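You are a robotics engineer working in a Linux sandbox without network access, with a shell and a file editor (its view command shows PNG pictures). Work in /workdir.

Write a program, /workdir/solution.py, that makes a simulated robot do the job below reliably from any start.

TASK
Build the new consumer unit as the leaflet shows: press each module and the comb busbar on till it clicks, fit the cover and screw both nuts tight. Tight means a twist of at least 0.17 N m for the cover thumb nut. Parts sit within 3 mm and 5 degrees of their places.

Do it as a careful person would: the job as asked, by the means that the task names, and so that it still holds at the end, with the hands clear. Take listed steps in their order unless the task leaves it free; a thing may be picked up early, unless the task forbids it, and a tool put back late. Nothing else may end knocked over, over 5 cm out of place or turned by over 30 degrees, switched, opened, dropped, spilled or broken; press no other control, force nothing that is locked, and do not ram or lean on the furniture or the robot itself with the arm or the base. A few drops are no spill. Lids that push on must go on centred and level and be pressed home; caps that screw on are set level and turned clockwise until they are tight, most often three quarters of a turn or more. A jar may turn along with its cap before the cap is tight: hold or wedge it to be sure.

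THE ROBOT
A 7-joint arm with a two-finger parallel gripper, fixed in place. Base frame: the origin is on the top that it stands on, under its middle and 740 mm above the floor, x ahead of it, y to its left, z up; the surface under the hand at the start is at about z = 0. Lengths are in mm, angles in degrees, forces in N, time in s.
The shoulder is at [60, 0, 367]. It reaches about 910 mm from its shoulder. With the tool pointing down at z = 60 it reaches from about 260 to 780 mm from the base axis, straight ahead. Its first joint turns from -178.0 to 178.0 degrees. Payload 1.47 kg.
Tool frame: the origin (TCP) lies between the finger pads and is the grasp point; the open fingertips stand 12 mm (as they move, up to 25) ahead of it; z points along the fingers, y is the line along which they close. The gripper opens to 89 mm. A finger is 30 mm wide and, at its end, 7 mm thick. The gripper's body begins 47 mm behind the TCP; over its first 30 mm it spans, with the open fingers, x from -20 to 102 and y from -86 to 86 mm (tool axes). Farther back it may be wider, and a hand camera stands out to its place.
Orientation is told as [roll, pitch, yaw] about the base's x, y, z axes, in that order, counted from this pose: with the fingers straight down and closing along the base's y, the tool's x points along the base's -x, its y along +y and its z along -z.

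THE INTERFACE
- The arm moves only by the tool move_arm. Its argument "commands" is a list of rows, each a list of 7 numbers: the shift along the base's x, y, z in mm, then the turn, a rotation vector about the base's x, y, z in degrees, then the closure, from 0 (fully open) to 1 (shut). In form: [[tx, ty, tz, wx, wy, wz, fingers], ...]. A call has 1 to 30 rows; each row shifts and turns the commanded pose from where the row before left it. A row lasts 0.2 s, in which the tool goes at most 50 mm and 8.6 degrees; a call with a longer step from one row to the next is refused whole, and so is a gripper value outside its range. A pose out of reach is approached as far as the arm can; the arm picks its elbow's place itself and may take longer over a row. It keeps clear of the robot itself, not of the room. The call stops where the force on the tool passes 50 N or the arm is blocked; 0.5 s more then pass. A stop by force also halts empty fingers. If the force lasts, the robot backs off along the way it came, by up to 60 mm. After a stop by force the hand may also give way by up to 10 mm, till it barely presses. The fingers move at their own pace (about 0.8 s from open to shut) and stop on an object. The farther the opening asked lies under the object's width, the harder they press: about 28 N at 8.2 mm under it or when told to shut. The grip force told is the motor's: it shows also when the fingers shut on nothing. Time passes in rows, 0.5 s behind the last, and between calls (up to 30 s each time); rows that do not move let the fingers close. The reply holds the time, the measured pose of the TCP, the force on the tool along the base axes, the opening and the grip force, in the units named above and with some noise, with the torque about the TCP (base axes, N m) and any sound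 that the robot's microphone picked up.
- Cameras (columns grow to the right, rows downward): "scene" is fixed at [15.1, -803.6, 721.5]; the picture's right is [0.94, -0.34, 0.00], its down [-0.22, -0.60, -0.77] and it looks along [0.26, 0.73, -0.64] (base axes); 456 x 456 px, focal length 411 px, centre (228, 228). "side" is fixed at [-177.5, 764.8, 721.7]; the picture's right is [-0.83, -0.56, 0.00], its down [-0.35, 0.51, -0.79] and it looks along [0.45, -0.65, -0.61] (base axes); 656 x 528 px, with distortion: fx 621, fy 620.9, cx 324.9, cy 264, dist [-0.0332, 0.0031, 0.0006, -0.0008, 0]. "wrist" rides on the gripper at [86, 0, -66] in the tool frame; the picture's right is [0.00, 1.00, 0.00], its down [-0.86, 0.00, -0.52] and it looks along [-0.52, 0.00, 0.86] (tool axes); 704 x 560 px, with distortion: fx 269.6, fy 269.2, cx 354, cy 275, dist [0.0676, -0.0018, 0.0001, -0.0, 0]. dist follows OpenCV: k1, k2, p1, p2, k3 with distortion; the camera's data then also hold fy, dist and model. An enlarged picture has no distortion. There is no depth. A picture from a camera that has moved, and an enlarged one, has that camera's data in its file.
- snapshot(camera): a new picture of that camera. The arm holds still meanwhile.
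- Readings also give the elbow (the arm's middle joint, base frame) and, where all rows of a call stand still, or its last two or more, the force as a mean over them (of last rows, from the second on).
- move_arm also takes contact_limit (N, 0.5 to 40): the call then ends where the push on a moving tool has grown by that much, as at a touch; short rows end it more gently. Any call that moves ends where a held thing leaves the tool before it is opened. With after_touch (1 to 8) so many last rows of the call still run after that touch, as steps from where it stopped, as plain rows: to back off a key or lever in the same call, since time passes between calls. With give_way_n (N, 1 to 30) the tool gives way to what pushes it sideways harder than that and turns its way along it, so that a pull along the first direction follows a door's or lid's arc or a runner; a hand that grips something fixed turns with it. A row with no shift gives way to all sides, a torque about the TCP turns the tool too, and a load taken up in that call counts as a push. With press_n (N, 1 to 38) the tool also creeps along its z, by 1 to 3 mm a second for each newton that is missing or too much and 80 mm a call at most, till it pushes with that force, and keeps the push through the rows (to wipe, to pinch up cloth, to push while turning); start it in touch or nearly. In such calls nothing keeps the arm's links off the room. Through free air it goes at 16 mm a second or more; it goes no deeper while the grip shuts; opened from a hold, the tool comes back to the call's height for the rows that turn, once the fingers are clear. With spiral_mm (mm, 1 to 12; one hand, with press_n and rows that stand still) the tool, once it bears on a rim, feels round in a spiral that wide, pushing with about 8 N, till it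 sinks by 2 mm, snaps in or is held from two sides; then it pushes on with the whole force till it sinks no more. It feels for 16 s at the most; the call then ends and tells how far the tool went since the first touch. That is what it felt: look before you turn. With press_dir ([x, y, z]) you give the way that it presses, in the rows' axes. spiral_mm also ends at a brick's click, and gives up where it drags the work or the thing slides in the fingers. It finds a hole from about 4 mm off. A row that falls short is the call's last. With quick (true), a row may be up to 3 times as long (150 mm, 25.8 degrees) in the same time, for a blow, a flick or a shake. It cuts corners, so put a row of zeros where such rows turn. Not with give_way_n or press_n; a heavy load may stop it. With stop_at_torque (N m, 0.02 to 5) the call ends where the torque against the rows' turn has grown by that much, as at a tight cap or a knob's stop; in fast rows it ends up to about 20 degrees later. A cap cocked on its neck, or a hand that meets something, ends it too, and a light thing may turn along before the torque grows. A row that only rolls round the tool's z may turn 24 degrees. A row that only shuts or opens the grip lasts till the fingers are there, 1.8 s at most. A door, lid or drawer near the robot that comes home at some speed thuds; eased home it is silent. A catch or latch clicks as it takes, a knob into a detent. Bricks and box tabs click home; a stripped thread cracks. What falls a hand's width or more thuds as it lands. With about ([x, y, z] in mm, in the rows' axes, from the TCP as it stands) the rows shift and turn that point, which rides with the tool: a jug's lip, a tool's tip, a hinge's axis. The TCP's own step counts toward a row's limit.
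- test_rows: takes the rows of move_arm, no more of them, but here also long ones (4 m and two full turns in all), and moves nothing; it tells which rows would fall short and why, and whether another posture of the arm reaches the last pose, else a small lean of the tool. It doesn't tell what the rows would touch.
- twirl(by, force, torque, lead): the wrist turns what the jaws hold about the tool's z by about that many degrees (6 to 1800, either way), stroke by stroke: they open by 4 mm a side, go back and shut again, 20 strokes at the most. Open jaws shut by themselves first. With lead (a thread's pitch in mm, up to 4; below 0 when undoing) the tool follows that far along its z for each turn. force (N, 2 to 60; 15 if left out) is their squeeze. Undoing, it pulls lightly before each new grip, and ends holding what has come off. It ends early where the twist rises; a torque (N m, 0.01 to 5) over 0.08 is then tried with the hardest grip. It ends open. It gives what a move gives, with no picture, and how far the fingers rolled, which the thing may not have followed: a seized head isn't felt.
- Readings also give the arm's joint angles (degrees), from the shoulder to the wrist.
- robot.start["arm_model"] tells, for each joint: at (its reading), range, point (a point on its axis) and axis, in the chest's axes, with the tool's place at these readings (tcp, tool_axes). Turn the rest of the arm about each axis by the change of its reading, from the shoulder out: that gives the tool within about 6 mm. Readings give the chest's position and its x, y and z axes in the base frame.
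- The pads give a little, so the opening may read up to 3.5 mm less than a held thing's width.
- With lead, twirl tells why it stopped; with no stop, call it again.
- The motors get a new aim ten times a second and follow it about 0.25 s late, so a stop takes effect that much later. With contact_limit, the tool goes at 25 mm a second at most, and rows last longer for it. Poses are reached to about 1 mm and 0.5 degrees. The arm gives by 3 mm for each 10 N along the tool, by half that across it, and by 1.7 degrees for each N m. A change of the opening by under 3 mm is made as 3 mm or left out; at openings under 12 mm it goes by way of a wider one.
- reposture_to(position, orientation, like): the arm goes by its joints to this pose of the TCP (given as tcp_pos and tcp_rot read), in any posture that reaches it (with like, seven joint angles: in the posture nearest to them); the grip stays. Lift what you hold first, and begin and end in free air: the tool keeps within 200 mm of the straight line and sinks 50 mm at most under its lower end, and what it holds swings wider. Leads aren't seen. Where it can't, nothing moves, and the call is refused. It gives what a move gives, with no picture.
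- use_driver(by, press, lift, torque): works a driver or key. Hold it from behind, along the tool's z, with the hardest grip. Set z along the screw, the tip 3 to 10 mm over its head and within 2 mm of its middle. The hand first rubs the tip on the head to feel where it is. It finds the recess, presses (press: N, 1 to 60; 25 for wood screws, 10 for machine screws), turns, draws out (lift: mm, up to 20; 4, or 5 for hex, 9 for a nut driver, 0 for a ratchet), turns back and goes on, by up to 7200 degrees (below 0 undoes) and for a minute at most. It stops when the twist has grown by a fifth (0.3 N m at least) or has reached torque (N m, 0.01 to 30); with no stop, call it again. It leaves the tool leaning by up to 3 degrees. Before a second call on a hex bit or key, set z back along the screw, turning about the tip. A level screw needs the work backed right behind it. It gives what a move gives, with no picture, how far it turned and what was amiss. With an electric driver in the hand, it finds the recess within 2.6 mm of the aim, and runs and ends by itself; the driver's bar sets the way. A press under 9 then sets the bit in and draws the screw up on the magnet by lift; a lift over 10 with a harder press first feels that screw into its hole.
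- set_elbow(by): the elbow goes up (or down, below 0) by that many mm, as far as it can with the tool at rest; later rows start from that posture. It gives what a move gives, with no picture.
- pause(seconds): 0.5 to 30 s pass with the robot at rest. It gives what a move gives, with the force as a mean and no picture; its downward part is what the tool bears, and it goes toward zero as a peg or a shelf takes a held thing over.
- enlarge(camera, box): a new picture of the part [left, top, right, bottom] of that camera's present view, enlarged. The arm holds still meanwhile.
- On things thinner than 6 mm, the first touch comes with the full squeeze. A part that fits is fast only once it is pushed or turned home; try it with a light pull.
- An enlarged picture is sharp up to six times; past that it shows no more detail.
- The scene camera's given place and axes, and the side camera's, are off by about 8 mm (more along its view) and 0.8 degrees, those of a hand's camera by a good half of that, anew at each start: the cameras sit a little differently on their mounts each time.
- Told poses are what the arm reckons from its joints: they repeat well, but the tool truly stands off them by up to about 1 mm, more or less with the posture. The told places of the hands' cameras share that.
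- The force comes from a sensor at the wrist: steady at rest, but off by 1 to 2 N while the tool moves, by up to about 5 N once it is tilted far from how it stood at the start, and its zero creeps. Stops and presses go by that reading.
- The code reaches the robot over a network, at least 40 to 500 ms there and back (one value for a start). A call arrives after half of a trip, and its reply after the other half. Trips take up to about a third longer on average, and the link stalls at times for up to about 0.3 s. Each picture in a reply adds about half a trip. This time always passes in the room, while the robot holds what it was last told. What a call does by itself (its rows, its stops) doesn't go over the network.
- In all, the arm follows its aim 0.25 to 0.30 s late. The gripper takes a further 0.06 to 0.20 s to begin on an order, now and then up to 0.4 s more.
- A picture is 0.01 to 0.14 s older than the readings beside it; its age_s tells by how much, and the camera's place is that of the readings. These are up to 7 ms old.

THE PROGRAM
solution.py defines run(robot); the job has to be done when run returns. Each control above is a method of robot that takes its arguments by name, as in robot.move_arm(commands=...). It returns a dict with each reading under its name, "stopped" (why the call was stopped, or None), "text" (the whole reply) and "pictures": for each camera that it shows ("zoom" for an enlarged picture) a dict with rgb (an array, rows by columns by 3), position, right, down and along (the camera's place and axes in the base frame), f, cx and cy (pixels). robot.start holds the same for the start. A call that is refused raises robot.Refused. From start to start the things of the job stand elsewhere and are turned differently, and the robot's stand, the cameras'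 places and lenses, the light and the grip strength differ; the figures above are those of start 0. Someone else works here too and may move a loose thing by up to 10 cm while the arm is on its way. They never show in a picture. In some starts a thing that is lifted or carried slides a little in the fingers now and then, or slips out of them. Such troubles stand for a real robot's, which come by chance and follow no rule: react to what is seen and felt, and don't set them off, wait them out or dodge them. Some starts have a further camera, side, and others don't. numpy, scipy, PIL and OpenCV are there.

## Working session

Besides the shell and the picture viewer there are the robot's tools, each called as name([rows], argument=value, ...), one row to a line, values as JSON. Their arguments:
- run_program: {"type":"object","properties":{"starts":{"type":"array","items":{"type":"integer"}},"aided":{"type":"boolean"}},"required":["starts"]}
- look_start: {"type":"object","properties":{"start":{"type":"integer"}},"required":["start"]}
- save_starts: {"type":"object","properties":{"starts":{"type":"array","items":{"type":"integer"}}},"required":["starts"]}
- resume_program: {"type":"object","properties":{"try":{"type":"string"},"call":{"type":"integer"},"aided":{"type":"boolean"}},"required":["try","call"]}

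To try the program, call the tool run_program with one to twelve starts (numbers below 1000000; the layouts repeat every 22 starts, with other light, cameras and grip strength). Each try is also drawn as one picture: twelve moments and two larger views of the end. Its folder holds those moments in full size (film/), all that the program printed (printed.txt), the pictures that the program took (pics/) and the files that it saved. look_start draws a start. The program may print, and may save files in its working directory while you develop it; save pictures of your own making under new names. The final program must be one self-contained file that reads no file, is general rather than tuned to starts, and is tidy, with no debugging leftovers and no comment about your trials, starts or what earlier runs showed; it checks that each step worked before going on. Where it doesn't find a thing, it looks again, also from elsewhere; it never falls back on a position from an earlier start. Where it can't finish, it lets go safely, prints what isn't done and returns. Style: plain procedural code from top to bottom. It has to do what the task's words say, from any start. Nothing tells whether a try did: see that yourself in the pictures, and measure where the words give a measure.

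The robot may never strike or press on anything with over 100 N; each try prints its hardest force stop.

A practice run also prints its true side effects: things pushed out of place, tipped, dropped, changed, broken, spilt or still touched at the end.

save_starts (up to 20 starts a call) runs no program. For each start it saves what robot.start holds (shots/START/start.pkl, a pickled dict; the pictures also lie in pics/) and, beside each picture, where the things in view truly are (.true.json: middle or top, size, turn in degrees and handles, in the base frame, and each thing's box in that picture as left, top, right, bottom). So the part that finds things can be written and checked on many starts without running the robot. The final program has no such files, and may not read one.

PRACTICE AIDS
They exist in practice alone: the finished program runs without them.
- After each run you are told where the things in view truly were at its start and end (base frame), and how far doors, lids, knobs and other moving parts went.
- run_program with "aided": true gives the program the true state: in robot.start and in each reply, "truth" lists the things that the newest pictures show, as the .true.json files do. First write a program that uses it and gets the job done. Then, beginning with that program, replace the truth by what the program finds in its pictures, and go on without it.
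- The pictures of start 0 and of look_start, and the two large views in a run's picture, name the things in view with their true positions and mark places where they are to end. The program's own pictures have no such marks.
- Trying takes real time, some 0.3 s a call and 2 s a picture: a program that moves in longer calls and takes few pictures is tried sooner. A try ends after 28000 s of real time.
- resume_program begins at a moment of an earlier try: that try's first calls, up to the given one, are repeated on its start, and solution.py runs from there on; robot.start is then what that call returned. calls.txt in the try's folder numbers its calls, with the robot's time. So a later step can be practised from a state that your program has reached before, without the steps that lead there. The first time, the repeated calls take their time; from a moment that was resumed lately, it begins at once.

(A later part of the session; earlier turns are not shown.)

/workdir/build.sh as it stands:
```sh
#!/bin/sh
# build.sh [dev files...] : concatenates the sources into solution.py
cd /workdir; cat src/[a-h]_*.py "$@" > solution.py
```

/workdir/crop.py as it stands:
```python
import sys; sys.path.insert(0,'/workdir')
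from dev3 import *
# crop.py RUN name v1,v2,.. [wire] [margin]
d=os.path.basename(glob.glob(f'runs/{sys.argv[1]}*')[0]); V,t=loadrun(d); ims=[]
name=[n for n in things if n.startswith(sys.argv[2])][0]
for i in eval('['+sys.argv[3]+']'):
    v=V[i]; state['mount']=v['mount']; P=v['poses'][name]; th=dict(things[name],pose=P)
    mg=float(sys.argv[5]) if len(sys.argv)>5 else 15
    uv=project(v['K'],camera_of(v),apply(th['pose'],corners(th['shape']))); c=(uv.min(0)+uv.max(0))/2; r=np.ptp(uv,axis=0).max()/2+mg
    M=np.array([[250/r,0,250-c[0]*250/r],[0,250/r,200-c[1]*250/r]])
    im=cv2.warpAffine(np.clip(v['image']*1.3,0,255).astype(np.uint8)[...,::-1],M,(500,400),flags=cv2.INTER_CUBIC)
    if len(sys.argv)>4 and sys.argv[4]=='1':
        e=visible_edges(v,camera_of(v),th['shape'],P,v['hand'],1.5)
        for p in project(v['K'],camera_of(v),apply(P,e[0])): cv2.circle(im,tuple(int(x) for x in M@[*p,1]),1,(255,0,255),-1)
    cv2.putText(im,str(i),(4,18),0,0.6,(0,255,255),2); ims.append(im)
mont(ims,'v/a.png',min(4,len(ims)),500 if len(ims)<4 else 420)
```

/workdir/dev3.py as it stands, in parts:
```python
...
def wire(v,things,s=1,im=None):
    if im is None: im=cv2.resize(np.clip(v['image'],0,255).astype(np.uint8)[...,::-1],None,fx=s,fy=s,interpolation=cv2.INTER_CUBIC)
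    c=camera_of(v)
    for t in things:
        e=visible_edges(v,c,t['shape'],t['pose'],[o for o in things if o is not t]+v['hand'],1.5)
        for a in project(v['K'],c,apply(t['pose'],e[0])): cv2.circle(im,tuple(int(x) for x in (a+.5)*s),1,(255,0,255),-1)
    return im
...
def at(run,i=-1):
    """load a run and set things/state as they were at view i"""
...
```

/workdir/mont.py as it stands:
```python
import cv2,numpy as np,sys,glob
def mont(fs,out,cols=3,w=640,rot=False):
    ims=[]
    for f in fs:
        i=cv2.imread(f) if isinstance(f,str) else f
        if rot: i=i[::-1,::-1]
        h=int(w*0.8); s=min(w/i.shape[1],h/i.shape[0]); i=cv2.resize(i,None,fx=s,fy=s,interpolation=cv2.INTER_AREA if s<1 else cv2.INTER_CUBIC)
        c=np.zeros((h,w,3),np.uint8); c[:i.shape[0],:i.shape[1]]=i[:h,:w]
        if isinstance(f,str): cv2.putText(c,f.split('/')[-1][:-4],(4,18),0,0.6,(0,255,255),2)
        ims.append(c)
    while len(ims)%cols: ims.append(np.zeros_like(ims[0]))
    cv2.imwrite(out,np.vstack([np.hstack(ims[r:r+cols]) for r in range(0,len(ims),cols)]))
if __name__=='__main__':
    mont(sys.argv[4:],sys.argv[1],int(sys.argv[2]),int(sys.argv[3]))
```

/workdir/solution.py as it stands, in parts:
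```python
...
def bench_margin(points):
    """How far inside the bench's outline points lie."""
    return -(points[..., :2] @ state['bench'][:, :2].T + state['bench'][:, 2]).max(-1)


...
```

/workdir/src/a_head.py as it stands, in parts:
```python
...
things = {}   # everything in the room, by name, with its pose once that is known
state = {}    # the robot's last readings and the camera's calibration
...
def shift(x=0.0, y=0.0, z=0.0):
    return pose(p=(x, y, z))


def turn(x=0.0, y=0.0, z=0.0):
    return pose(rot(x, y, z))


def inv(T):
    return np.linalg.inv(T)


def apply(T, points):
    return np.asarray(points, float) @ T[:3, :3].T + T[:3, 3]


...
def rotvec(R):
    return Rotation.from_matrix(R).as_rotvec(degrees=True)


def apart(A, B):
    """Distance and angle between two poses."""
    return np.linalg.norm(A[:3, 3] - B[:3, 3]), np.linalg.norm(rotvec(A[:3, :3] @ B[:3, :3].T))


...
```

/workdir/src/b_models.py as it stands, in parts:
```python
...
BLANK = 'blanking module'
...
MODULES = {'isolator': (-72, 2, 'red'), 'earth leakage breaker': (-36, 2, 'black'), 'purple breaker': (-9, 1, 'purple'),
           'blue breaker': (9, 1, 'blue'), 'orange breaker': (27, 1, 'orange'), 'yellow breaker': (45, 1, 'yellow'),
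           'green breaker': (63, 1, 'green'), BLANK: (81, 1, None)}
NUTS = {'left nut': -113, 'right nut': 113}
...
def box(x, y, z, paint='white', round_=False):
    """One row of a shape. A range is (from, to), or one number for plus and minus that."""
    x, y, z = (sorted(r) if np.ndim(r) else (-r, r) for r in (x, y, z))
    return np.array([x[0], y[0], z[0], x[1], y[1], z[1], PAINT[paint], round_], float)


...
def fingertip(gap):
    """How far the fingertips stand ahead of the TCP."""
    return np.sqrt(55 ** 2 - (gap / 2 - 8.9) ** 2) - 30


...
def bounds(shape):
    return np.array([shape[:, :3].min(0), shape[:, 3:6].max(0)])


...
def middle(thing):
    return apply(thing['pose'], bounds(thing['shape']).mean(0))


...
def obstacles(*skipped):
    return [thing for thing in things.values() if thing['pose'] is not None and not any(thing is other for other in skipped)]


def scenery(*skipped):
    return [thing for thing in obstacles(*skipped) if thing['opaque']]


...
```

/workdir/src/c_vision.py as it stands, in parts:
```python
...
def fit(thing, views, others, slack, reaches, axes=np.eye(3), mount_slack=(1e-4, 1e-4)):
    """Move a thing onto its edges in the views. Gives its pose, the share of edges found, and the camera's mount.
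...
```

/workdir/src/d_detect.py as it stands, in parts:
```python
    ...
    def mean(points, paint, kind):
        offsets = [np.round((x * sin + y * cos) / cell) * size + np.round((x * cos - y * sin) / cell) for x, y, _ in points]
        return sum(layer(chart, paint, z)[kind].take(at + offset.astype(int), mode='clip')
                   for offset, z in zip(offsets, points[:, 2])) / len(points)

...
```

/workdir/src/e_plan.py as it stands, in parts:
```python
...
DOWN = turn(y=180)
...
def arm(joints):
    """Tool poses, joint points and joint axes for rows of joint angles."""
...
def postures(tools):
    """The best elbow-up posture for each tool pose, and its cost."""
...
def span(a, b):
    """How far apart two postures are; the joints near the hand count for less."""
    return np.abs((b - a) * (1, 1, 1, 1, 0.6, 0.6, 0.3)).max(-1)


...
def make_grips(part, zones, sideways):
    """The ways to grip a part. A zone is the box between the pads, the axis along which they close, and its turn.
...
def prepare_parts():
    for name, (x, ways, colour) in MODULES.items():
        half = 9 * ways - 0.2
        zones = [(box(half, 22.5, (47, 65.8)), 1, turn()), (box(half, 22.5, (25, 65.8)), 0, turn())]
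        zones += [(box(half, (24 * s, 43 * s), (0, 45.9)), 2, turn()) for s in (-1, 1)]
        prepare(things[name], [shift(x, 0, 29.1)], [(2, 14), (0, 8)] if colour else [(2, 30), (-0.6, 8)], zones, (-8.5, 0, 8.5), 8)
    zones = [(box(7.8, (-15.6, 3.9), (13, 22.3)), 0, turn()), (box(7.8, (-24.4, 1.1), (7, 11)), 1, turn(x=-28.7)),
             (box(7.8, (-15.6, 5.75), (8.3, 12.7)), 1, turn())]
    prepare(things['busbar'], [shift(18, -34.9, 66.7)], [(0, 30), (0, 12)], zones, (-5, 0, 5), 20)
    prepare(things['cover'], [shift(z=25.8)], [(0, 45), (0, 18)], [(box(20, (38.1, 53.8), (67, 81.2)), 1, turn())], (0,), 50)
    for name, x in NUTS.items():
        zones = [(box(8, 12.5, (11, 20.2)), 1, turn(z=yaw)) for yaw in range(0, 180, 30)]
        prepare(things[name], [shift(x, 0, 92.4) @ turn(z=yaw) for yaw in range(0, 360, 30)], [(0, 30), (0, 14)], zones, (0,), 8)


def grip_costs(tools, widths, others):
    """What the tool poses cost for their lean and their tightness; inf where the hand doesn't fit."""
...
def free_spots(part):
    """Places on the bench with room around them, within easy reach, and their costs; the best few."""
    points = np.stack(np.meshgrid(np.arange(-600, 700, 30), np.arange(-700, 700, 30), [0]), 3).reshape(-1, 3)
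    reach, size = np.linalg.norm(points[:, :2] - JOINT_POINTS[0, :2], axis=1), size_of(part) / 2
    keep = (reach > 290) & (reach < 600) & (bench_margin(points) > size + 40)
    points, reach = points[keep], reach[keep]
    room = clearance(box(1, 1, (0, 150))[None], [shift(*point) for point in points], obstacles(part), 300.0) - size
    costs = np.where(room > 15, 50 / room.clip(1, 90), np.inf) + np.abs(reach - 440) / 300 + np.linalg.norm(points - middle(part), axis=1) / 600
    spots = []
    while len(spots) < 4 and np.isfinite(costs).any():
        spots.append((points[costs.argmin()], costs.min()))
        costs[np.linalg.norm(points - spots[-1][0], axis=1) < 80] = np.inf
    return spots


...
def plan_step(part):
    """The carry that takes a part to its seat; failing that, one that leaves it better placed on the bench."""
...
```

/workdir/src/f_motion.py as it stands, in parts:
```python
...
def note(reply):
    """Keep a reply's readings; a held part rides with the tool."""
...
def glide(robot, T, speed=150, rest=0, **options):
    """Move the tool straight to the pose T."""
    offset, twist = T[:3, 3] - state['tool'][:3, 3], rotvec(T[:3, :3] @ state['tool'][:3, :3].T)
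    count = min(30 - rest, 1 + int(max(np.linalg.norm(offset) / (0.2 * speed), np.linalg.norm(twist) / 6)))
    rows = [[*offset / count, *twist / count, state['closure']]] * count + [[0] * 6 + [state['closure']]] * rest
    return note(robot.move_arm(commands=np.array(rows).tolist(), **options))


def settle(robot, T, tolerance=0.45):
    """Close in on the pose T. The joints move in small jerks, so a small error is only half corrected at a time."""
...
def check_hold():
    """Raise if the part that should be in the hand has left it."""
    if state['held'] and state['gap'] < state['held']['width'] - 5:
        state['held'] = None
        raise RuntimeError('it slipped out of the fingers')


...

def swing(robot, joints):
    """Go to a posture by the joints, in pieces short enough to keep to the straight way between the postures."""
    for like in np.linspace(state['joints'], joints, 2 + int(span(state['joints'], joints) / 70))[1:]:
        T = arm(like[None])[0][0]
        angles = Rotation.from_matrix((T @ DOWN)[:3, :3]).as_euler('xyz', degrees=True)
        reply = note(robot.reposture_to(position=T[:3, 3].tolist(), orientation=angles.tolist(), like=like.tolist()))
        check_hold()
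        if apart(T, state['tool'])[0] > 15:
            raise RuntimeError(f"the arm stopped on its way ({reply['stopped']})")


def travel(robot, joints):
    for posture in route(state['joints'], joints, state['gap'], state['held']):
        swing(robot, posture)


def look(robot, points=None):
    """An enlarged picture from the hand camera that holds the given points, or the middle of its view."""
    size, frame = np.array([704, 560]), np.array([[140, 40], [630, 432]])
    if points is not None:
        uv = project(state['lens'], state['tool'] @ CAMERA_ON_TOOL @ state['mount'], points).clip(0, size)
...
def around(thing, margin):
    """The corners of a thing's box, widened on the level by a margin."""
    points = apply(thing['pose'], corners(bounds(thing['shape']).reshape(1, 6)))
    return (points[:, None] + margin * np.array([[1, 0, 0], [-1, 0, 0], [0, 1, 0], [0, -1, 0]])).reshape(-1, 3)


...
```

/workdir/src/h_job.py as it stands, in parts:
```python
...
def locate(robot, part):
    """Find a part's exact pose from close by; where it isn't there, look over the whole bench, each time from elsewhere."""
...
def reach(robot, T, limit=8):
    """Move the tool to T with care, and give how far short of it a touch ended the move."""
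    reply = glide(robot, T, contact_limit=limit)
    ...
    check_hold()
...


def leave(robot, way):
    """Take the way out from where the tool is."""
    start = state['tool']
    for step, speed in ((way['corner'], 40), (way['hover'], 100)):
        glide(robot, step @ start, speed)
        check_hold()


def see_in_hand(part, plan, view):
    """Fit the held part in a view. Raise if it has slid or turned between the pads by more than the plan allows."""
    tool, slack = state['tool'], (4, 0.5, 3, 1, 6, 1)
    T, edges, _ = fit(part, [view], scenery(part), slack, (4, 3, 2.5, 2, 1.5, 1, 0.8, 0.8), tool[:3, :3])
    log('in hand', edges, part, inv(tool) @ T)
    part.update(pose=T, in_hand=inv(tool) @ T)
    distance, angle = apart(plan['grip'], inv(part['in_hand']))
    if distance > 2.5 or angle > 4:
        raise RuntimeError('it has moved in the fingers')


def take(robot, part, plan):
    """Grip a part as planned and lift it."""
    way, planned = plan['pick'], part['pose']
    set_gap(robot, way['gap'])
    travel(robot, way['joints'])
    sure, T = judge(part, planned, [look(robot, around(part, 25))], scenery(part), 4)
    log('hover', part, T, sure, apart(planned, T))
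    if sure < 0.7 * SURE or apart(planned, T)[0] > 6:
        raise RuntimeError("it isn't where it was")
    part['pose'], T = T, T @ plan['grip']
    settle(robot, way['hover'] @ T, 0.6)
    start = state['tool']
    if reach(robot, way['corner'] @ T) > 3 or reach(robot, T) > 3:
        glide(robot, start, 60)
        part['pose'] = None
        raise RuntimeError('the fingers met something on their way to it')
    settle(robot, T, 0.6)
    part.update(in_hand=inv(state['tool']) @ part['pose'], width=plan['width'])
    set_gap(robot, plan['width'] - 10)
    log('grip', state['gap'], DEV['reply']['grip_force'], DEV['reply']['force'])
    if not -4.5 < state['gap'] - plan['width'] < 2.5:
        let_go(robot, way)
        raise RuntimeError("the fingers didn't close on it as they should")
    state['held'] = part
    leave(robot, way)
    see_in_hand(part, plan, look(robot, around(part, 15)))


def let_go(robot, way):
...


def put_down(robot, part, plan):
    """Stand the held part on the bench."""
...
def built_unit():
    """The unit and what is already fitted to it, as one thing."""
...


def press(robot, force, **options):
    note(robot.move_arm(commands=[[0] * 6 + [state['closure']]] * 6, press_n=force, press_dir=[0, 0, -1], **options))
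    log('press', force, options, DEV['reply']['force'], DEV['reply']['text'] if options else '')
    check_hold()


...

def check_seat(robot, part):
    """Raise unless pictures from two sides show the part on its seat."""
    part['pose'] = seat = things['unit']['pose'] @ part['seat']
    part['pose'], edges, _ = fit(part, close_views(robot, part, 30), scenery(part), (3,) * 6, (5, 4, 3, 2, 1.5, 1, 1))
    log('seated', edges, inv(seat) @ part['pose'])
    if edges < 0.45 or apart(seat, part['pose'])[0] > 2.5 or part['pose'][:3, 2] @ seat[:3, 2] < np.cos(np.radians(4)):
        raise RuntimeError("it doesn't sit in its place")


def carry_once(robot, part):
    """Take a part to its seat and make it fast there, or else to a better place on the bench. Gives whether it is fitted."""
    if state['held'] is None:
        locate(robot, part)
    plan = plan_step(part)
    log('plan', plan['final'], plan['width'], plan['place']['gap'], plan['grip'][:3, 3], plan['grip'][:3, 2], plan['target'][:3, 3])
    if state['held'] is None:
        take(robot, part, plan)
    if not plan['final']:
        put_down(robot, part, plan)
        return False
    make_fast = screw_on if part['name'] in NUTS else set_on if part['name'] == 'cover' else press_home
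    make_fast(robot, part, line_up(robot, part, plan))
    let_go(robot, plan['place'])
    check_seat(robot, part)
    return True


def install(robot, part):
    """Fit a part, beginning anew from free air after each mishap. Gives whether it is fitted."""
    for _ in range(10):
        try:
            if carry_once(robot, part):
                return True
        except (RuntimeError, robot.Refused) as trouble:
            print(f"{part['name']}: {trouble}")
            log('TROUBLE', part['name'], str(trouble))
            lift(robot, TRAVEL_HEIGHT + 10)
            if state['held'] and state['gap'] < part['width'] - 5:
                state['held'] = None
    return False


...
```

```bash
cd /workdir; python3 - <<'E'
p='/workdir/src/f_motion.py'; s=open(p).read()
a=s.index('def swing'); b=s.index('def travel')
s=s[:a]+'''def swing(robot, joints):
    """Go to a posture by the joints, in pieces short enough to keep to the straight way between the postures."""
    ahead = list(np.linspace(state['joints'], joints, 2 + int(span(state['joints'], joints) / 70)))
    while len(ahead) > 1:
        T = arm(ahead[1][None])[0][0]
        angles = Rotation.from_matrix((T @ DOWN)[:3, :3]).as_euler('xyz', degrees=True)
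        try:
            reply = note(robot.reposture_to(position=T[:3, 3].tolist(), orientation=angles.tolist(), like=ahead[1].tolist()))
        except robot.Refused:
            if span(*ahead[:2]) > 6:
                ahead.insert(1, np.mean(ahead[:2], 0))
                continue
            reply = glide(robot, T)
        check_hold()
        if apart(T, state['tool'])[0] > 15:
            raise RuntimeError(f"the arm stopped on its way ({reply['stopped']})")
        ahead.pop(0)


'''+s[b:]
open(p,'w').write(s)

p='/workdir/src/h_job.py'; s=open(p).read()
a=s.index('def see_in_hand'); b=s.index('def take(')
s=s[:a]+'''def see_in_hand(part, view):
    """Fit the held part in a view: close to how it was gripped, unless it has plainly slid or turned between the pads."""
    tool, pads = state['tool'], shift(z=fingertip(state['gap']) - 10)

    def fitted(nudge, slack):
        trial = dict(part, pose=tool @ pads @ nudge @ inv(pads) @ part['gripped'])
        return fit(trial, [view], scenery(part), slack, (3, 2.5, 2, 1.5, 1, 0.8, 0.8), tool[:3, :3])[:2]

    T, edges = fitted(np.eye(4), (1.5, 0.5, 1.5, 0.4, 0.5, 0.4))
    slid = apart(T, tool @ part['gripped'])[0] > 2.5
    if slid or edges < 0.75:
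        nudges = [shift(z=z) @ turn(y=lean) for z in (-3, 0, 6) for lean in (-10, -5, 0, 5, 10)]
        moved, most = max((fitted(nudge, (3, 0.5, 3, 1, 4, 1)) for nudge in nudges), key=lambda found: found[1])
        log('loose', edges, most)
        if slid or most > max(edges + 0.15, 0.6):
            T, part['gripped'] = moved, inv(tool) @ moved
    log('in hand', edges, part, inv(tool) @ T)
    part.update(pose=T, in_hand=inv(tool) @ T)


def check_grip(part, plan, view):
    """Raise if the held part no longer sits in the fingers as the plan needs it to."""
    see_in_hand(part, view)
    distance, angle = apart(plan['grip'], inv(part['in_hand']))
    if distance > 2.5 or angle > 3:
        raise RuntimeError('it has moved in the fingers')


'''+s[b:]
s=s.replace("see_in_hand(part, plan, ","check_grip(part, plan, ").replace("def check_grip(part, plan, view):\n    \"\"\"Raise if the held part no longer sits in the fingers as the plan needs it to.\"\"\"\n    check_grip(part, plan, view)","X")
s=s.replace("""    part.update(in_hand=inv(state['tool']) @ part['pose'], width=plan['width'])
""","""    in_hand = inv(state['tool']) @ part['pose']
    part.update(gripped=in_hand, in_hand=in_hand, width=plan['width'])
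""")
s=s.replace("""    leave(robot, way)
    check_grip(part, plan, look(robot, around(part, 15)))
""","""    leave(robot, way)
""")
a=s.index('def press(robot'); b=s.index('def check_seat')
s=s[:a]+'''def press(robot, force, strokes=np.zeros((6, 2)), **options):
    """Push down with a force, shifting by the strokes along and across the rail meanwhile."""
    rows = [[*things['unit']['pose'][:3, :2] @ stroke, 0, 0, 0, state['closure']] for stroke in strokes]
    note(robot.move_arm(commands=np.array(rows).tolist(), press_n=force, press_dir=[0, 0, -1], **options))
    log('press', force, options, DEV['reply']['force'], DEV['reply']['text'] if options else '')
    check_hold()


def height_over(part, seat):
    return part['pose'][2, 3] - seat[2, 3]


def line_up(robot, part, plan):
    """Lower the held part to just over its seat, steering by pictures that show both. Gives the seat as last seen."""
    part['seat'], built = inv(things['unit']['pose']) @ plan['target'], built_unit()
    travel(robot, plan['place']['joints'])
    for aside, height in part['stages'] + part['stages'][-1:]:
        target = dict(part, pose=built['pose'] @ part['seat'])
        view = look(robot, np.vstack([around(part, 15), around(target, 30)]))
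        check_grip(part, plan, view)
        built['pose'], edges, _ = fit(built, [view], [part], (3, 3, 0.5, 0.05, 0.05, 0.5), (3, 2, 1.5, 1, 0.8))
        log('sight', edges, (inv(things['unit']['pose']) @ built['pose'])[:3, 3], 'off', inv(built['pose'] @ part['seat']) @ part['pose'])
        stage = built['pose'] @ shift(aside, 0, height) @ part['seat']
        rise = max(0, height_over(part, stage))
        settle(robot, shift(z=rise) @ stage @ inv(part['in_hand']))
        if rise > 2 and reach(robot, stage @ inv(part['in_hand'])) > 1.5:
            break
        log('lowered', (inv(stage) @ part['pose'])[:3, 3])
    return built['pose'] @ part['seat']


def set_on(robot, part, seat, highest):
    """Lower the held part till it bears on its seat. If it stays higher than that, it has met a rim: feel for the way in."""
    if height_over(part, seat) < 26:
        reach(robot, shift(z=-2 - height_over(part, seat)) @ state['tool'], 5)
    log('lowered', (inv(seat) @ part['pose'])[:3, 3])
    if height_over(part, seat) > highest and height_over(part, seat) < 26:
        if part['name'] in MODULES:
            press(robot, 9, np.repeat([(-0.7, 0), (0, 0), (0.7, 0), (0, -1), (0, 1), (0, -1), (0, 0)], (2, 8, 2, 2, 4, 2, 2), 0))
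        else:
            press(robot, 8, spiral_mm=3)
        log('at', (inv(seat) @ part['pose'])[:3, 3])
    if height_over(part, seat) > highest:
        raise RuntimeError('it caught on its way down to its seat')


def press_home(robot, part, seat):
    """Press a module or the busbar on, harder and harder, till it is heard to click."""
    set_on(robot, part, seat, 3.5)
    for force in (14, 26, 38, 38):
        if 'snap' not in state['heard']:
            press(robot, force)
            log('at', (inv(seat) @ part['pose'])[:3, 3])
            if height_over(part, seat) > 2.5:
                break
    bottomed = height_over(part, seat) < 0
    press(robot, 3)
    if 'snap' not in state['heard']:
        if part['name'] == BLANK and bottomed:
            part['gripped'] = part['gripped'] @ turn(z=180)
        raise RuntimeError("it didn't click")


def screw_on(robot, part, seat):
    """Set a nut on its stud and turn it till the twist shows it to be tight."""
    set_on(robot, part, seat, 9)
    state['held'] = None
    for _ in range(6):
        reply = note(robot.twirl(by=1080, force=15, torque=0.25, lead=1.0))
        state['closure'] = 1 - state['gap'] / 88.7
        log('twirl', (inv(seat) @ state['tool'] @ part['in_hand'])[:3, 3], reply['text'])
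        if 'torque asked for' in (reply['stopped'] or ''):
            return
    raise RuntimeError("it doesn't come tight")


'''+s[b:]
a=s.index('def carry_once'); b=s.index('def install')
s=s[:a]+'''def carry_once(robot, part):
    """Take a part to its seat and make it fast there, or else to a better place on the bench. Gives whether it is fitted."""
    if state['held']:
        see_in_hand(part, look(robot, around(part, 15)))
    else:
        locate(robot, part)
    plan = plan_step(part)
    log('plan', plan['final'], plan['width'], plan['place']['gap'], plan['grip'][:3, 3], plan['grip'][:3, 2], plan['target'][:3, 3])
    if not state['held']:
        take(robot, part, plan)
    if not plan['final']:
        put_down(robot, part, plan)
        return False
    state['heard'] = ''
    seat = line_up(robot, part, plan)
    if part['name'] in NUTS:
        screw_on(robot, part, seat)
    elif part['name'] == 'cover':
        set_on(robot, part, seat, 1.8)
    else:
        press_home(robot, part, seat)
    let_go(robot, plan['place'])
    check_seat(robot, part)
    return True


'''+s[b:]
s=s.replace("for _ in range(10):\n        try:","for _ in range(14):\n        try:")
open(p,'w').write(s)
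p='/workdir/src/e_plan.py'; s=open(p).read()
s=s.replace("[(2, 14), (0, 8)] if colour else [(2, 30), (-0.6, 8)]","[(2, 14), (0.2, 8)] if colour else [(2, 26), (0, 8)]")
open(p,'w').write(s)
E
grep -n "see_in_hand\|check_grip" src/h_job.py
cat > /tmp/h2.py <<'E'
import sys; sys.path.insert(0,'/workdir')
from dev3 import *
np.set_printoptions(precision=1)
def log(*a): pass
import dev3; dev3.log=lambda *a: L.append(a[1:3]) if a[0]=='loose' else 0
for run in sys.argv[1:]:
  V,t=at(run); last=None
  for i,v in enumerate(V):
    if not v['held']: last=None; continue
    for n in things: things[n]['pose']=v['poses'].get(n)
    state.update(mount=v['mount'],tool=v['tool'],gap=v['gap']); part=things[v['held']]; tool=v['tool']
    if last is None: part['gripped']=inv(tool)@part['pose']
    last=i; L=[]; H=part['gripped']; t0=time.time(); see_in_hand(part,v)
    ch=part['in_hand']@inv(H); c=apply(H,bounds(part['shape']).mean(0))
    if L: print(run[-3:],i,v['held'][:4],np.round(L[0],2).tolist(),H is not part['gripped'],apply(ch,c)-c,rotvec(ch[:3,:3]),'%.1fs'%(time.time()-t0))
E
python3 /tmp/h2.py 017_start112 017_start113 015 013
cat > /tmp/p.py <<'E'
import sys; sys.path.insert(0,'/workdir')
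from dev3 import *
V,t=at('017_start113',102); part=things['busbar']; print({n:middle(x).round() for n,x in things.items() if x['pose'] is not None and n in('block','busbar','leaflet')})
g=part['grips']; c=grip_costs(part['pose']@g['tool'],g['width'],obstacles(part)); print(len(c),np.isfinite(c).sum())
zones = [(box(7.8, (-15.6, 3.9), (13, 22.3)), 0, turn()), (box(7.8, (-24.4, 1.1), (7, 11)), 1, turn(x=-28.7)), (box(7.8, (-15.6, 5.75), (8.3, 12.7)), 1, turn())]
part['grips']=g=make_grips(part,zones,(-14,-10,-5,0,5,10,14)); c=grip_costs(part['pose']@g['tool'],g['width'],obstacles(part)); print(len(c),np.isfinite(c).sum())
for k in np.argsort(c+g['cost'])[:5]: print(g['width'][k],g['tool'][k][:3,3],g['tool'][k][:3,2],c[k],g['cost'][k])
p=plan_step(part); print(p['final'],p['width'],p['grip'][:3,3],p['grip'][:3,2],p['target'][:3,3])
E
python3 /tmp/p.py; python3 crop.py 017_start113 busbar 99,100 1 120
```

```text
38:def see_in_hand(part, view):
58:def check_grip(part, plan, view):
60:    see_in_hand(part, view)
104:    check_grip(part, plan, look(robot, around(part, 15)))
144:        check_grip(part, plan, view)
213:        see_in_hand(part, look(robot, around(part, 15)))
112 31 eart [0.67, 0.67] False [-0.5 -0.4 -1.2] [-0.1 -0.1 -0. ] 0.6s
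112 60 oran [0.72, 0.78] False [-0.7 -0.2 -0.1] [-0.2 -0.   0. ] 0.9s
112 61 oran [0.72, 0.78] False [-0.5 -0.1  0. ] [-0.2 -0.  -0.1] 0.8s
112 99 blan [0.34, 0.56] False [-0.4 -0.6 -1.4] [-0.1 -0.1 -0. ] 0.3s
112 100 blan [0.18, 0.41] False [-0.9 -0.7 -1.2] [-0.2 -0.   0. ] 0.3s
112 107 blan [0.64, 0.66] False [-0.7 -0.5 -0.5] [-0.1 -0.   0.1] 0.7s
112 108 blan [0.28, 0.56] False [-1.  -0.6 -0.7] [ 0.1 -0.  -0. ] 0.3s
112 109 blan [0.17, 0.3] False [-0.8 -0.6 -0.2] [-0.1 -0.  -0. ] 0.3s
112 116 blan [0.67, 0.84] True [-1.5 -0.3 -0.5] [-0.8 -2.9 -0.2] 0.5s
112 118 blan [0.64, 0.7] False [-0.2  0.1 -0.5] [ 0.  -0.2  0. ] 0.7s
113 32 eart [0.93, 0.94] True [0.2 0.3 7. ] [-0.2  3.5 -0.2] 1.0s
113 96 blan [0.62, 0.7] False [-0.3 -0.2  0.3] [-0.  -0.1  0.1] 0.7s
015 6 blan [0.66, 0.67] False [-0.4  0.2  0.2] [-0.   0.  -0.1] 0.7s
015 12 busb [0.72, 0.73] False [-0.5  0.1 -0.3] [-0.   0.   0.4] 0.3s
015 18 busb [0.64, 0.67] False [-0.1 -0.1  0.2] [ 0.1 -0.1 -0.1] 0.4s
015 20 busb [0.42, 0.52] False [ 0.   0.1 -0.2] [-0.  0.  0.] 0.6s
013 18 isol [0.74, 0.75] False [-0.2 -0.  -0.4] [ 0.  -0.   0.1] 0.8s
{'leaflet': array([526., -12., 134.]), 'busbar': array([ 409., -110.,    8.]), 'block': array([ 369., -149.,    7.])}
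1440 0
2450 12
15.6 [-0.    4.15 39.64] [ 0.  0. -1.] 1.3086316547728551 2.057369494400577
15.6 [ 0.    4.15 39.64] [ 0.  0. -1.] 1.3086316547728567 2.057369494400577
15.6 [-0.    8.15 39.64] [ 0.  0. -1.] 0.8342577342261588 2.7138469923042217
15.6 [ 0.    8.15 39.64] [ 0.  0. -1.] 0.8342577342261591 2.7138469923042217
15.6 [-0.    4.15 41.64] [ 0.  0. -1.] 1.2868609998071487 2.542464459058364
False 15.6 [ 0.    4.15 39.64] [ 0.  0. -1.] [ 274.85 -438.4     0.27]
```

View /workdir/v/a.png

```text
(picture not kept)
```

```bash
cd /workdir; grep -n "(-5, 0, 5), 20" src/e_plan.py; sed -i 's/zones, (-5, 0, 5), 20)/zones, (-14, -10, -5, 0, 5, 10, 14), 20)/' src/e_plan.py
cat > /tmp/h3.py <<'E'
import sys; sys.path.insert(0,'/workdir')
from dev3 import *
ims=[]
for i in (99,100,109):
    V,t=at('017_start112',i); v=V[i]; part=state['held']; tool=v['tool']; best=None
    for z in (-3,0):
      for a in (-8,-4,0):
        pads=shift(z=12); T,e,_=fit(dict(part,pose=tool@pads@shift(z=z)@turn(y=a)@inv(pads)@part['in_hand']),[v],scenery(part),(3,2,3,3,4,3),(3,2.5,2,1.5,1,.8,.8),tool[:3,:3])
        if best is None or e>best[1]: best=(T,e)
    print(i,best[1],inv(inv(tool)@best[0])[:3,3],rotvec((inv(tool)@best[0])[:3,:3]),v['gap'])
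    ims.append(wire(v,[dict(part,pose=best[0])]))
mont(ims,'v/a.png',3,560)
E
python3 /tmp/h3.py
```

```text
159:    prepare(things['busbar'], [shift(18, -34.9, 66.7)], [(0, 30), (0, 12)], zones, (-5, 0, 5), 20)
99 0.6081081081081081 [-9.11 -0.76 69.53] [-179.83   -1.12   -6.69] 45.2
100 0.44594594594594594 [-8.29 -0.84 69.06] [-179.49   -1.17   -6.7 ] 45.2
109 0.4421768707482993 [-8.9  -0.59 69.99] [-178.08   -1.1    -8.75] 45.2
```

View /workdir/v/a.png

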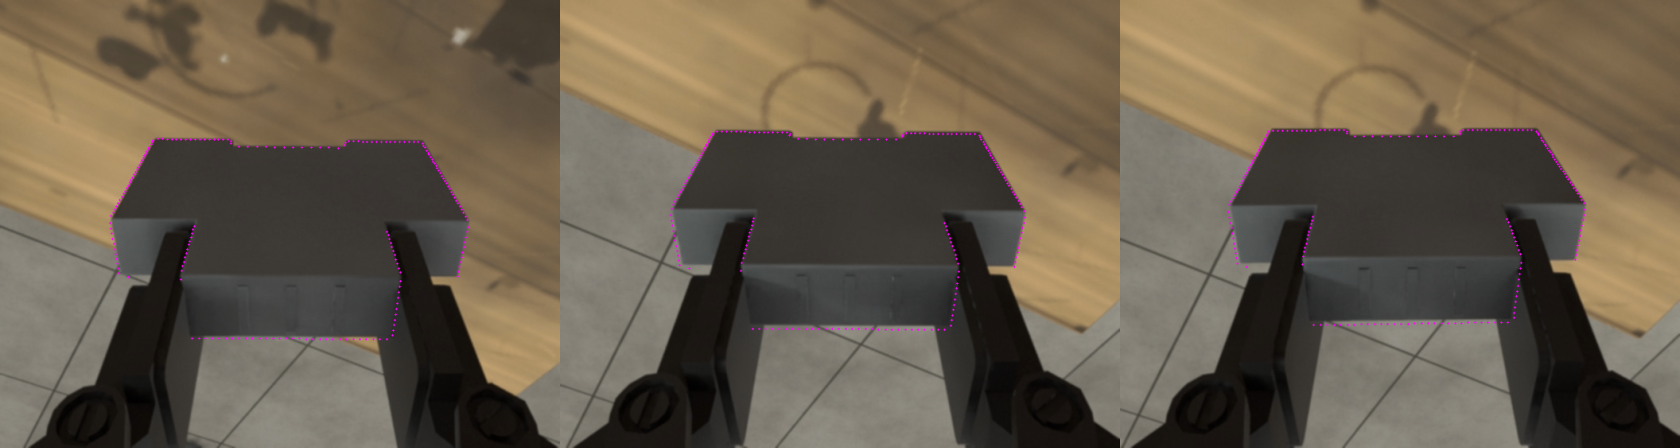

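```bash
cd /workdir; python3 - <<'E'
p='/workdir/src/h_job.py'; s=open(p).read()
s=s.replace("most > max(edges + 0.15, 0.6)","most > max(edges + 0.15, 0.4)")
open(p,'w').write(s)
p='/workdir/src/e_plan.py'; s=open(p).read()
s=s.replace("""    costs = np.where(room > 15, 50 / room.clip(1, 90), np.inf) + np.abs(reach - 440) / 300 + np.linalg.norm(points - middle(part), axis=1) / 600
""","""    costs = np.where(room > 15, 50 / room.clip(1, 90), np.inf) + 80 / (bench_margin(points) - size).clip(1, 200)
    costs += np.abs(reach - 440) / 300 + np.linalg.norm(points - middle(part), axis=1) / 600
""")
open(p,'w').write(s)
E
./build.sh src/z_dev.py; python3 -c "import ast;ast.parse(open('solution.py').read())"
```

```text
(no output)
```

run_program(starts=[111,112,113,114,115,116], aided=true)

```text
start 111: the program ran to its end; ended at 1255 s after 627 calls; force stops 0; side effects: none; picture: runs/019_start111/film.png
truly, at the start (base frame, mm): consumer unit cover middle [428.0, 164.0, 41.0], turned -80.0 degrees; red isolator switch middle [203.0, 321.0, 18.0], turned 22.0 degrees; earth leakage breaker middle [159.0, -507.0, 18.0], turned -100.0 degrees; purple toggle breaker middle [246.0, -363.0, 46.0], turned -88.0 degrees; blue toggle breaker middle [250.0, 50.0, 46.0], turned -90.0 degrees; orange toggle breaker middle [250.0, -516.0, 46.0], turned -88.0 degrees; yellow toggle breaker middle [249.0, 203.0, 46.0], turned -90.0 degrees; green toggle breaker middle [247.0, -408.0, 46.0], turned -88.0 degrees; grey blanking module middle [250.0, 95.0, 41.0], turned -90.0 degrees; comb busbar middle [448.0, -362.0, 8.0], turned 79.0 degrees; cover thumb nut middle [395.0, -588.0, 11.0], turned 16.0 degrees; cover thumb nut middle [412.0,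 -518.0, 11.0], turned -122.0 degrees; consumer unit leaflet middle [602.0, -231.0, 133.0], turned -91.0 degrees
truly, at the end (base frame, mm): consumer unit cover middle [311.0, -150.0, 67.0], turned -90.0 degrees; red isolator switch middle [310.0, -78.0, 67.0], turned -90.0 degrees; earth leakage breaker middle [310.0, -114.0, 67.0], turned -90.0 degrees; purple toggle breaker middle [310.0, -141.0, 67.0], turned -90.0 degrees; blue toggle breaker middle [310.0, -159.0, 67.0], turned -90.0 degrees; orange toggle breaker middle [310.0, -177.0, 67.0], turned -90.0 degrees; yellow toggle breaker middle [310.0, -195.0, 67.0], turned -90.0 degrees; green toggle breaker middle [310.0, -213.0, 67.0], turned -90.0 degrees; grey blanking module middle [310.0, -231.0, 62.0], turned -90.0 degrees; comb busbar middle [270.0, -168.0, 79.0], turned -90.0 degrees; cover thumb nut middle [310.0, -263.0, 104.0], turned -24.0 degrees; cover thumb nut middle [310.0, -37.0, 104.0], turned -173.0 degrees; grooved block middle [370.0, -400.0, 8.0], turned -90.0 degrees; slotted stand middle [248.0, -439.0, 11.0], turned -88.0 degrees; consumer unit leaflet middle [602.0, -231.0, 133.0], turned -91.0 degrees; slotted stand middle [250.0, 126.0, 11.0], turned -90.0 degrees
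blue breaker: it met something on its way down to the bench
busbar: it has moved in the fingers
[627 v133 1255s] cpu 111.77 built 12

start 112: the program ran to its end; ended at 1384 s after 644 calls; force stops 1, the hardest at 52 N; side effects: none; picture: runs/019_start112/film.png
truly, at the start (base frame, mm): consumer unit cover middle [498.0, 343.0, 41.0], turned 69.0 degrees; red isolator switch middle [229.0, 291.0, 46.0], turned -101.0 degrees; earth leakage breaker middle [131.0, -510.0, 18.0], turned 55.0 degrees; purple toggle breaker middle [262.0, -261.0, 46.0], turned -87.0 degrees; blue toggle breaker middle [210.0, 194.0, 46.0], turned -101.0 degrees; orange toggle breaker middle [270.0, -413.0, 46.0], turned -87.0 degrees; yellow toggle breaker middle [240.0, 344.0, 46.0], turned -101.0 degrees; green toggle breaker middle [264.0, -305.0, 46.0], turned -87.0 degrees; grey blanking module middle [335.0, 374.0, 9.0], turned 2.0 degrees; comb busbar middle [415.0, -334.0, 8.0], turned -115.0 degrees; cover thumb nut middle [397.0, -437.0, 11.0], turned -170.0 degrees; cover thumb nut middle [150.0, -267.0, 11.0], turned -14.0 degrees; grooved block middle [370.0, -300.0, 8.0], turned -90.0 degrees; slotted stand middle [266.0, -337.0, 11.0], turned -87.0 degrees; consumer unit leaflet middle [580.0, -86.0, 133.0], turned -90.0 degrees
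truly, at the end (base frame, mm): consumer unit cover middle [310.0, -50.0, 67.0], turned -90.0 degrees; red isolator switch middle [310.0, 22.0, 67.0], turned -90.0 degrees; earth leakage breaker middle [310.0, -14.0, 67.0], turned -90.0 degrees; purple toggle breaker middle [310.0, -41.0, 67.0], turned -90.0 degrees; blue toggle breaker middle [310.0, -59.0, 67.0], turned -90.0 degrees; orange toggle breaker middle [310.0, -77.0, 67.0], turned -90.0 degrees; yellow toggle breaker middle [310.0, -95.0, 67.0], turned -90.0 degrees; green toggle breaker middle [310.0, -113.0, 67.0], turned -90.0 degrees; grey blanking module middle [310.0, -131.0, 62.0], turned -90.0 degrees; comb busbar middle [270.0, -68.0, 79.0], turned -90.0 degrees; cover thumb nut middle [310.0, 63.0, 104.0], turned -63.0 degrees; cover thumb nut middle [310.0, -163.0, 104.0], turned 42.0 degrees; grooved block middle [370.0, -300.0, 8.0], turned -90.0 degrees; slotted stand middle [266.0, -337.0, 11.0], turned -87.0 degrees; consumer unit leaflet middle [580.0, -86.0, 133.0], turned -90.0 degrees
blanking module: it didn't click
[643 v133 1384s] cpu 113.12 built 12

start 113: the program ran to its end; ended at 1265 s after 621 calls; force stops 0; side effects: none; picture: runs/019_start113/film.png
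truly, at the start (base frame, mm): consumer unit cover middle [517.0, 390.0, 41.0], turned 16.0 degrees; red isolator switch middle [233.0, 584.0, 18.0], turned -84.0 degrees; earth leakage breaker middle [269.0, -208.0, 46.0], turned -88.0 degrees; purple toggle breaker middle [266.0, -109.0, 46.0], turned -88.0 degrees; blue toggle breaker middle [220.0, 299.0, 46.0], turned -85.0 degrees; orange toggle breaker middle [271.0, -262.0, 46.0], turned -88.0 degrees; yellow toggle breaker middle [207.0, 451.0, 46.0], turned -85.0 degrees; green toggle breaker middle [267.0, -154.0, 46.0], turned -88.0 degrees; grey blanking module middle [217.0, 344.0, 41.0], turned -85.0 degrees; comb busbar middle [409.0, -110.0, 8.0], turned -91.0 degrees; cover thumb nut middle [441.0, -263.0, 11.0], turned 7.0 degrees; cover thumb nut middle [423.0, -320.0, 11.0], turned 42.0 degrees; consumer unit leaflet middle [547.0, -12.0, 133.0], turned -88.0 degrees; slotted stand middle [214.0, 375.0, 11.0], turned -85.0 degrees
truly, at the end (base frame, mm): consumer unit cover middle [310.0, 100.0, 67.0], turned -90.0 degrees; red isolator switch middle [310.0, 172.0, 67.0], turned -90.0 degrees; earth leakage breaker middle [310.0, 136.0, 67.0], turned -90.0 degrees; purple toggle breaker middle [310.0, 109.0, 67.0], turned -90.0 degrees; blue toggle breaker middle [310.0, 91.0, 67.0], turned -90.0 degrees; orange toggle breaker middle [310.0, 73.0, 67.0], turned -90.0 degrees; yellow toggle breaker middle [310.0, 55.0, 67.0], turned -90.0 degrees; green toggle breaker middle [310.0, 37.0, 67.0], turned -90.0 degrees; grey blanking module middle [310.0, 19.0, 62.0], turned -90.0 degrees; comb busbar middle [270.0, 82.0, 79.0], turned -90.0 degrees; cover thumb nut middle [310.0, -13.0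, 104.0], turned 56.0 degrees; cover thumb nut middle [310.0, 213.0, 104.0], turned 95.0 degrees; grooved block middle [369.0, -150.0, 8.0], turned -89.0 degrees; consumer unit leaflet middle [547.0, -12.0, 133.0], turned -88.0 degrees; slotted stand middle [268.0, -186.0, 11.0], turned -88.0 degrees
isolator: it has moved in the fingers
orange breaker: it slipped out of the fingers
[619 v134 1265s] cpu 121.68 built 12

start 114: the program ran to its end; ended at 1159 s after 519 calls; force stops 0; side effects: none; picture: runs/019_start114/film.png
truly, at the start (base frame, mm): consumer unit cover middle [369.0, 310.0, 41.0], turned -90.0 degrees; red isolator switch middle [197.0, 276.0, 46.0], turned -76.0 degrees; earth leakage breaker middle [478.0, -431.0, 18.0], turned 63.0 degrees; purple toggle breaker middle [230.0, -257.0, 46.0], turned -123.0 degrees; blue toggle breaker middle [221.0, 180.0, 46.0], turned -76.0 degrees; orange toggle breaker middle [147.0, -386.0, 46.0], turned -123.0 degrees; yellow toggle breaker middle [184.0, 328.0, 46.0], turned -76.0 degrees; green toggle breaker middle [206.0, -295.0, 46.0], turned -123.0 degrees; grey blanking module middle [210.0, 223.0, 41.0], turned -76.0 degrees; comb busbar middle [447.0, -282.0, 8.0], turned -67.0 degrees; cover thumb nut middle [399.0, -485.0, 11.0], turned -73.0 degrees; cover thumb nut middle [193.0, -485.0, 11.0], turned 0.0 degrees; consumer unit leaflet middle [622.0, -54.0, 133.0], turned -88.0 degrees
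truly, at the end (base frame, mm): consumer unit cover middle [310.0, -50.0, 67.0], turned -90.0 degrees; red isolator switch middle [310.0, 22.0, 67.0], turned -90.0 degrees; earth leakage breaker middle [310.0, -14.0, 67.0], turned -90.0 degrees; purple toggle breaker middle [310.0, -41.0, 67.0], turned -90.0 degrees; blue toggle breaker middle [310.0, -59.0, 67.0], turned -90.0 degrees; orange toggle breaker middle [310.0, -77.0, 67.0], turned -90.0 degrees; yellow toggle breaker middle [310.0, -95.0, 67.0], turned -90.0 degrees; green toggle breaker middle [310.0, -113.0, 67.0], turned -90.0 degrees; grey blanking module middle [310.0, -131.0, 62.0], turned -90.0 degrees; comb busbar middle [270.0, -68.0, 79.0], turned -90.0 degrees; cover thumb nut middle [310.0, 63.0, 104.0], turned 56.0 degrees; cover thumb nut middle [310.0, -163.0, 104.0], turned -2.0 degrees; grooved block middle [370.0, -300.0, 8.0], turned -90.0 degrees; slotted stand middle [189.0, -321.0, 11.0], turned -123.0 degrees; consumer unit leaflet middle [622.0, -54.0, 133.0], turned -88.0 degrees
[518 v113 1159s] cpu 103.58 built 12

start 115: the program ran to its end; ended at 1395 s after 677 calls; force stops 0; side effects: none; picture: runs/019_start115/film.png
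truly, at the start (base frame, mm): consumer unit cover middle [505.0, -140.0, 41.0], turned 137.0 degrees; red isolator switch middle [542.0, 101.0, 18.0], turned -51.0 degrees; earth leakage breaker middle [2.0, -570.0, 18.0], turned 31.0 degrees; purple toggle breaker middle [29.0, -324.0, 46.0], turned -135.0 degrees; blue toggle breaker middle [242.0, 6.0, 46.0], turned -111.0 degrees; orange toggle breaker middle [-79.0, -432.0, 46.0], turned -135.0 degrees; yellow toggle breaker middle [296.0, 149.0, 46.0], turned -111.0 degrees; green toggle breaker middle [-2.0, -356.0, 46.0], turned -135.0 degrees; grey blanking module middle [358.0, -280.0, 9.0], turned 134.0 degrees; comb busbar middle [225.0, -432.0, 8.0], turned 48.0 degrees; cover thumb nut middle [-141.0, -472.0, 11.0], turned 135.0 degrees; cover thumb nut middle [-116.0, -298.0, 11.0], turned -173.0 degrees; consumer unit leaflet middle [363.0, -496.0, 133.0], turned -130.0 degrees
truly, at the end (base frame, mm): consumer unit cover middle [220.0, -219.0, 67.0], turned -135.0 degrees; red isolator switch middle [270.0, -168.0, 67.0], turned -135.0 degrees; earth leakage breaker middle [245.0, -194.0, 67.0], turned -135.0 degrees; purple toggle breaker middle [226.0, -213.0, 67.0], turned -135.0 degrees; blue toggle breaker middle [213.0, -226.0, 67.0], turned -135.0 degrees; orange toggle breaker middle [200.0, -238.0, 67.0], turned -136.0 degrees; yellow toggle breaker middle [187.0, -251.0, 67.0], turned -135.0 degrees; green toggle breaker middle [175.0, -264.0, 67.0], turned -135.0 degrees; grey blanking module middle [162.0, -276.0, 62.0], turned -134.0 degrees; comb busbar middle [178.0, -204.0, 79.0], turned -135.0 degrees; cover thumb nut middle [139.0, -299.0, 104.0], turned -167.0 degrees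; cover thumb nut middle [299.0, -139.0, 104.0], turned -16.0 degrees; grooved block middle [85.0, -438.0, 8.0], turned -135.0 degrees; consumer unit leaflet middle [363.0, -496.0, 133.0], turned -130.0 degrees; slotted stand middle [-25.0, -378.0, 11.0], turned -135.0 degrees
busbar: it has moved in the fingers
[677 v135 1395s] cpu 116.37 built 12

start 116: the program ran to its end; ended at 1850 s after 925 calls; force stops 0; side effects: none; picture: runs/019_start116/film.png
truly, at the start (base frame, mm): consumer unit cover middle [488.0, 214.0, 41.0], turned 126.0 degrees; red isolator switch middle [228.0, 96.0, 46.0], turned -90.0 degrees; earth leakage breaker middle [213.0, -653.0, 18.0], turned 11.0 degrees; purple toggle breaker middle [122.0, -320.0, 46.0], turned -86.0 degrees; blue toggle breaker middle [229.0, -3.0, 46.0], turned -90.0 degrees; orange toggle breaker middle [133.0, -472.0, 46.0], turned -86.0 degrees; yellow toggle breaker middle [228.0, 150.0, 46.0], turned -90.0 degrees; green toggle breaker middle [125.0, -364.0, 46.0], turned -86.0 degrees; grey blanking module middle [251.0, 251.0, 9.0], turned 83.0 degrees; comb busbar middle [291.0, -743.0, 8.0], turned 2.0 degrees; cover thumb nut middle [447.0, -657.0, 11.0], turned -158.0 degrees; cover thumb nut middle [443.0, -542.0, 11.0], turned -71.0 degrees; grooved block middle [370.0, -450.0, 8.0], turned -90.0 degrees; consumer unit leaflet middle [599.0, -351.0, 133.0], turned -86.0 degrees; slotted stand middle [127.0, -396.0, 11.0], turned -86.0 degrees
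truly, at the end (base frame, mm): consumer unit cover middle [310.0, -200.0, 67.0], turned -90.0 degrees; red isolator switch middle [310.0, -128.0, 67.0], turned -90.0 degrees; earth leakage breaker middle [310.0, -164.0, 67.0], turned -90.0 degrees; purple toggle breaker middle [310.0, -191.0, 67.0], turned -90.0 degrees; blue toggle breaker middle [310.0, -209.0, 67.0], turned -90.0 degrees; orange toggle breaker middle [310.0, -227.0, 67.0], turned -90.0 degrees; yellow toggle breaker middle [310.0, -245.0, 67.0], turned -90.0 degrees; green toggle breaker middle [310.0, -263.0, 67.0], turned -90.0 degrees; grey blanking module middle [310.0, -281.0, 62.0], turned -90.0 degrees; comb busbar middle [270.0, -218.0, 79.0], turned -90.0 degrees; cover thumb nut middle [310.0, -313.0, 104.0], turned 108.0 degrees; cover thumb nut middle [310.0, -87.0, 104.0], turned -115.0 degrees; grooved block middle [370.0, -450.0, 8.0], turned -90.0 degrees; slotted stand middle [127.0, -396.0, 11.0], turned -86.0 degrees; consumer unit leaflet middle [601.0, -351.0, 133.0], turned -87.0 degrees
isolator: it slipped out of the fingers
yellow breaker: it slipped out of the fingers
yellow breaker: it has moved in the fingers
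blanking module: it didn't click
busbar: it slipped out of the fingers
busbar: it has moved in the fingers
[917 v176 1850s] cpu 147.08 built 12
```

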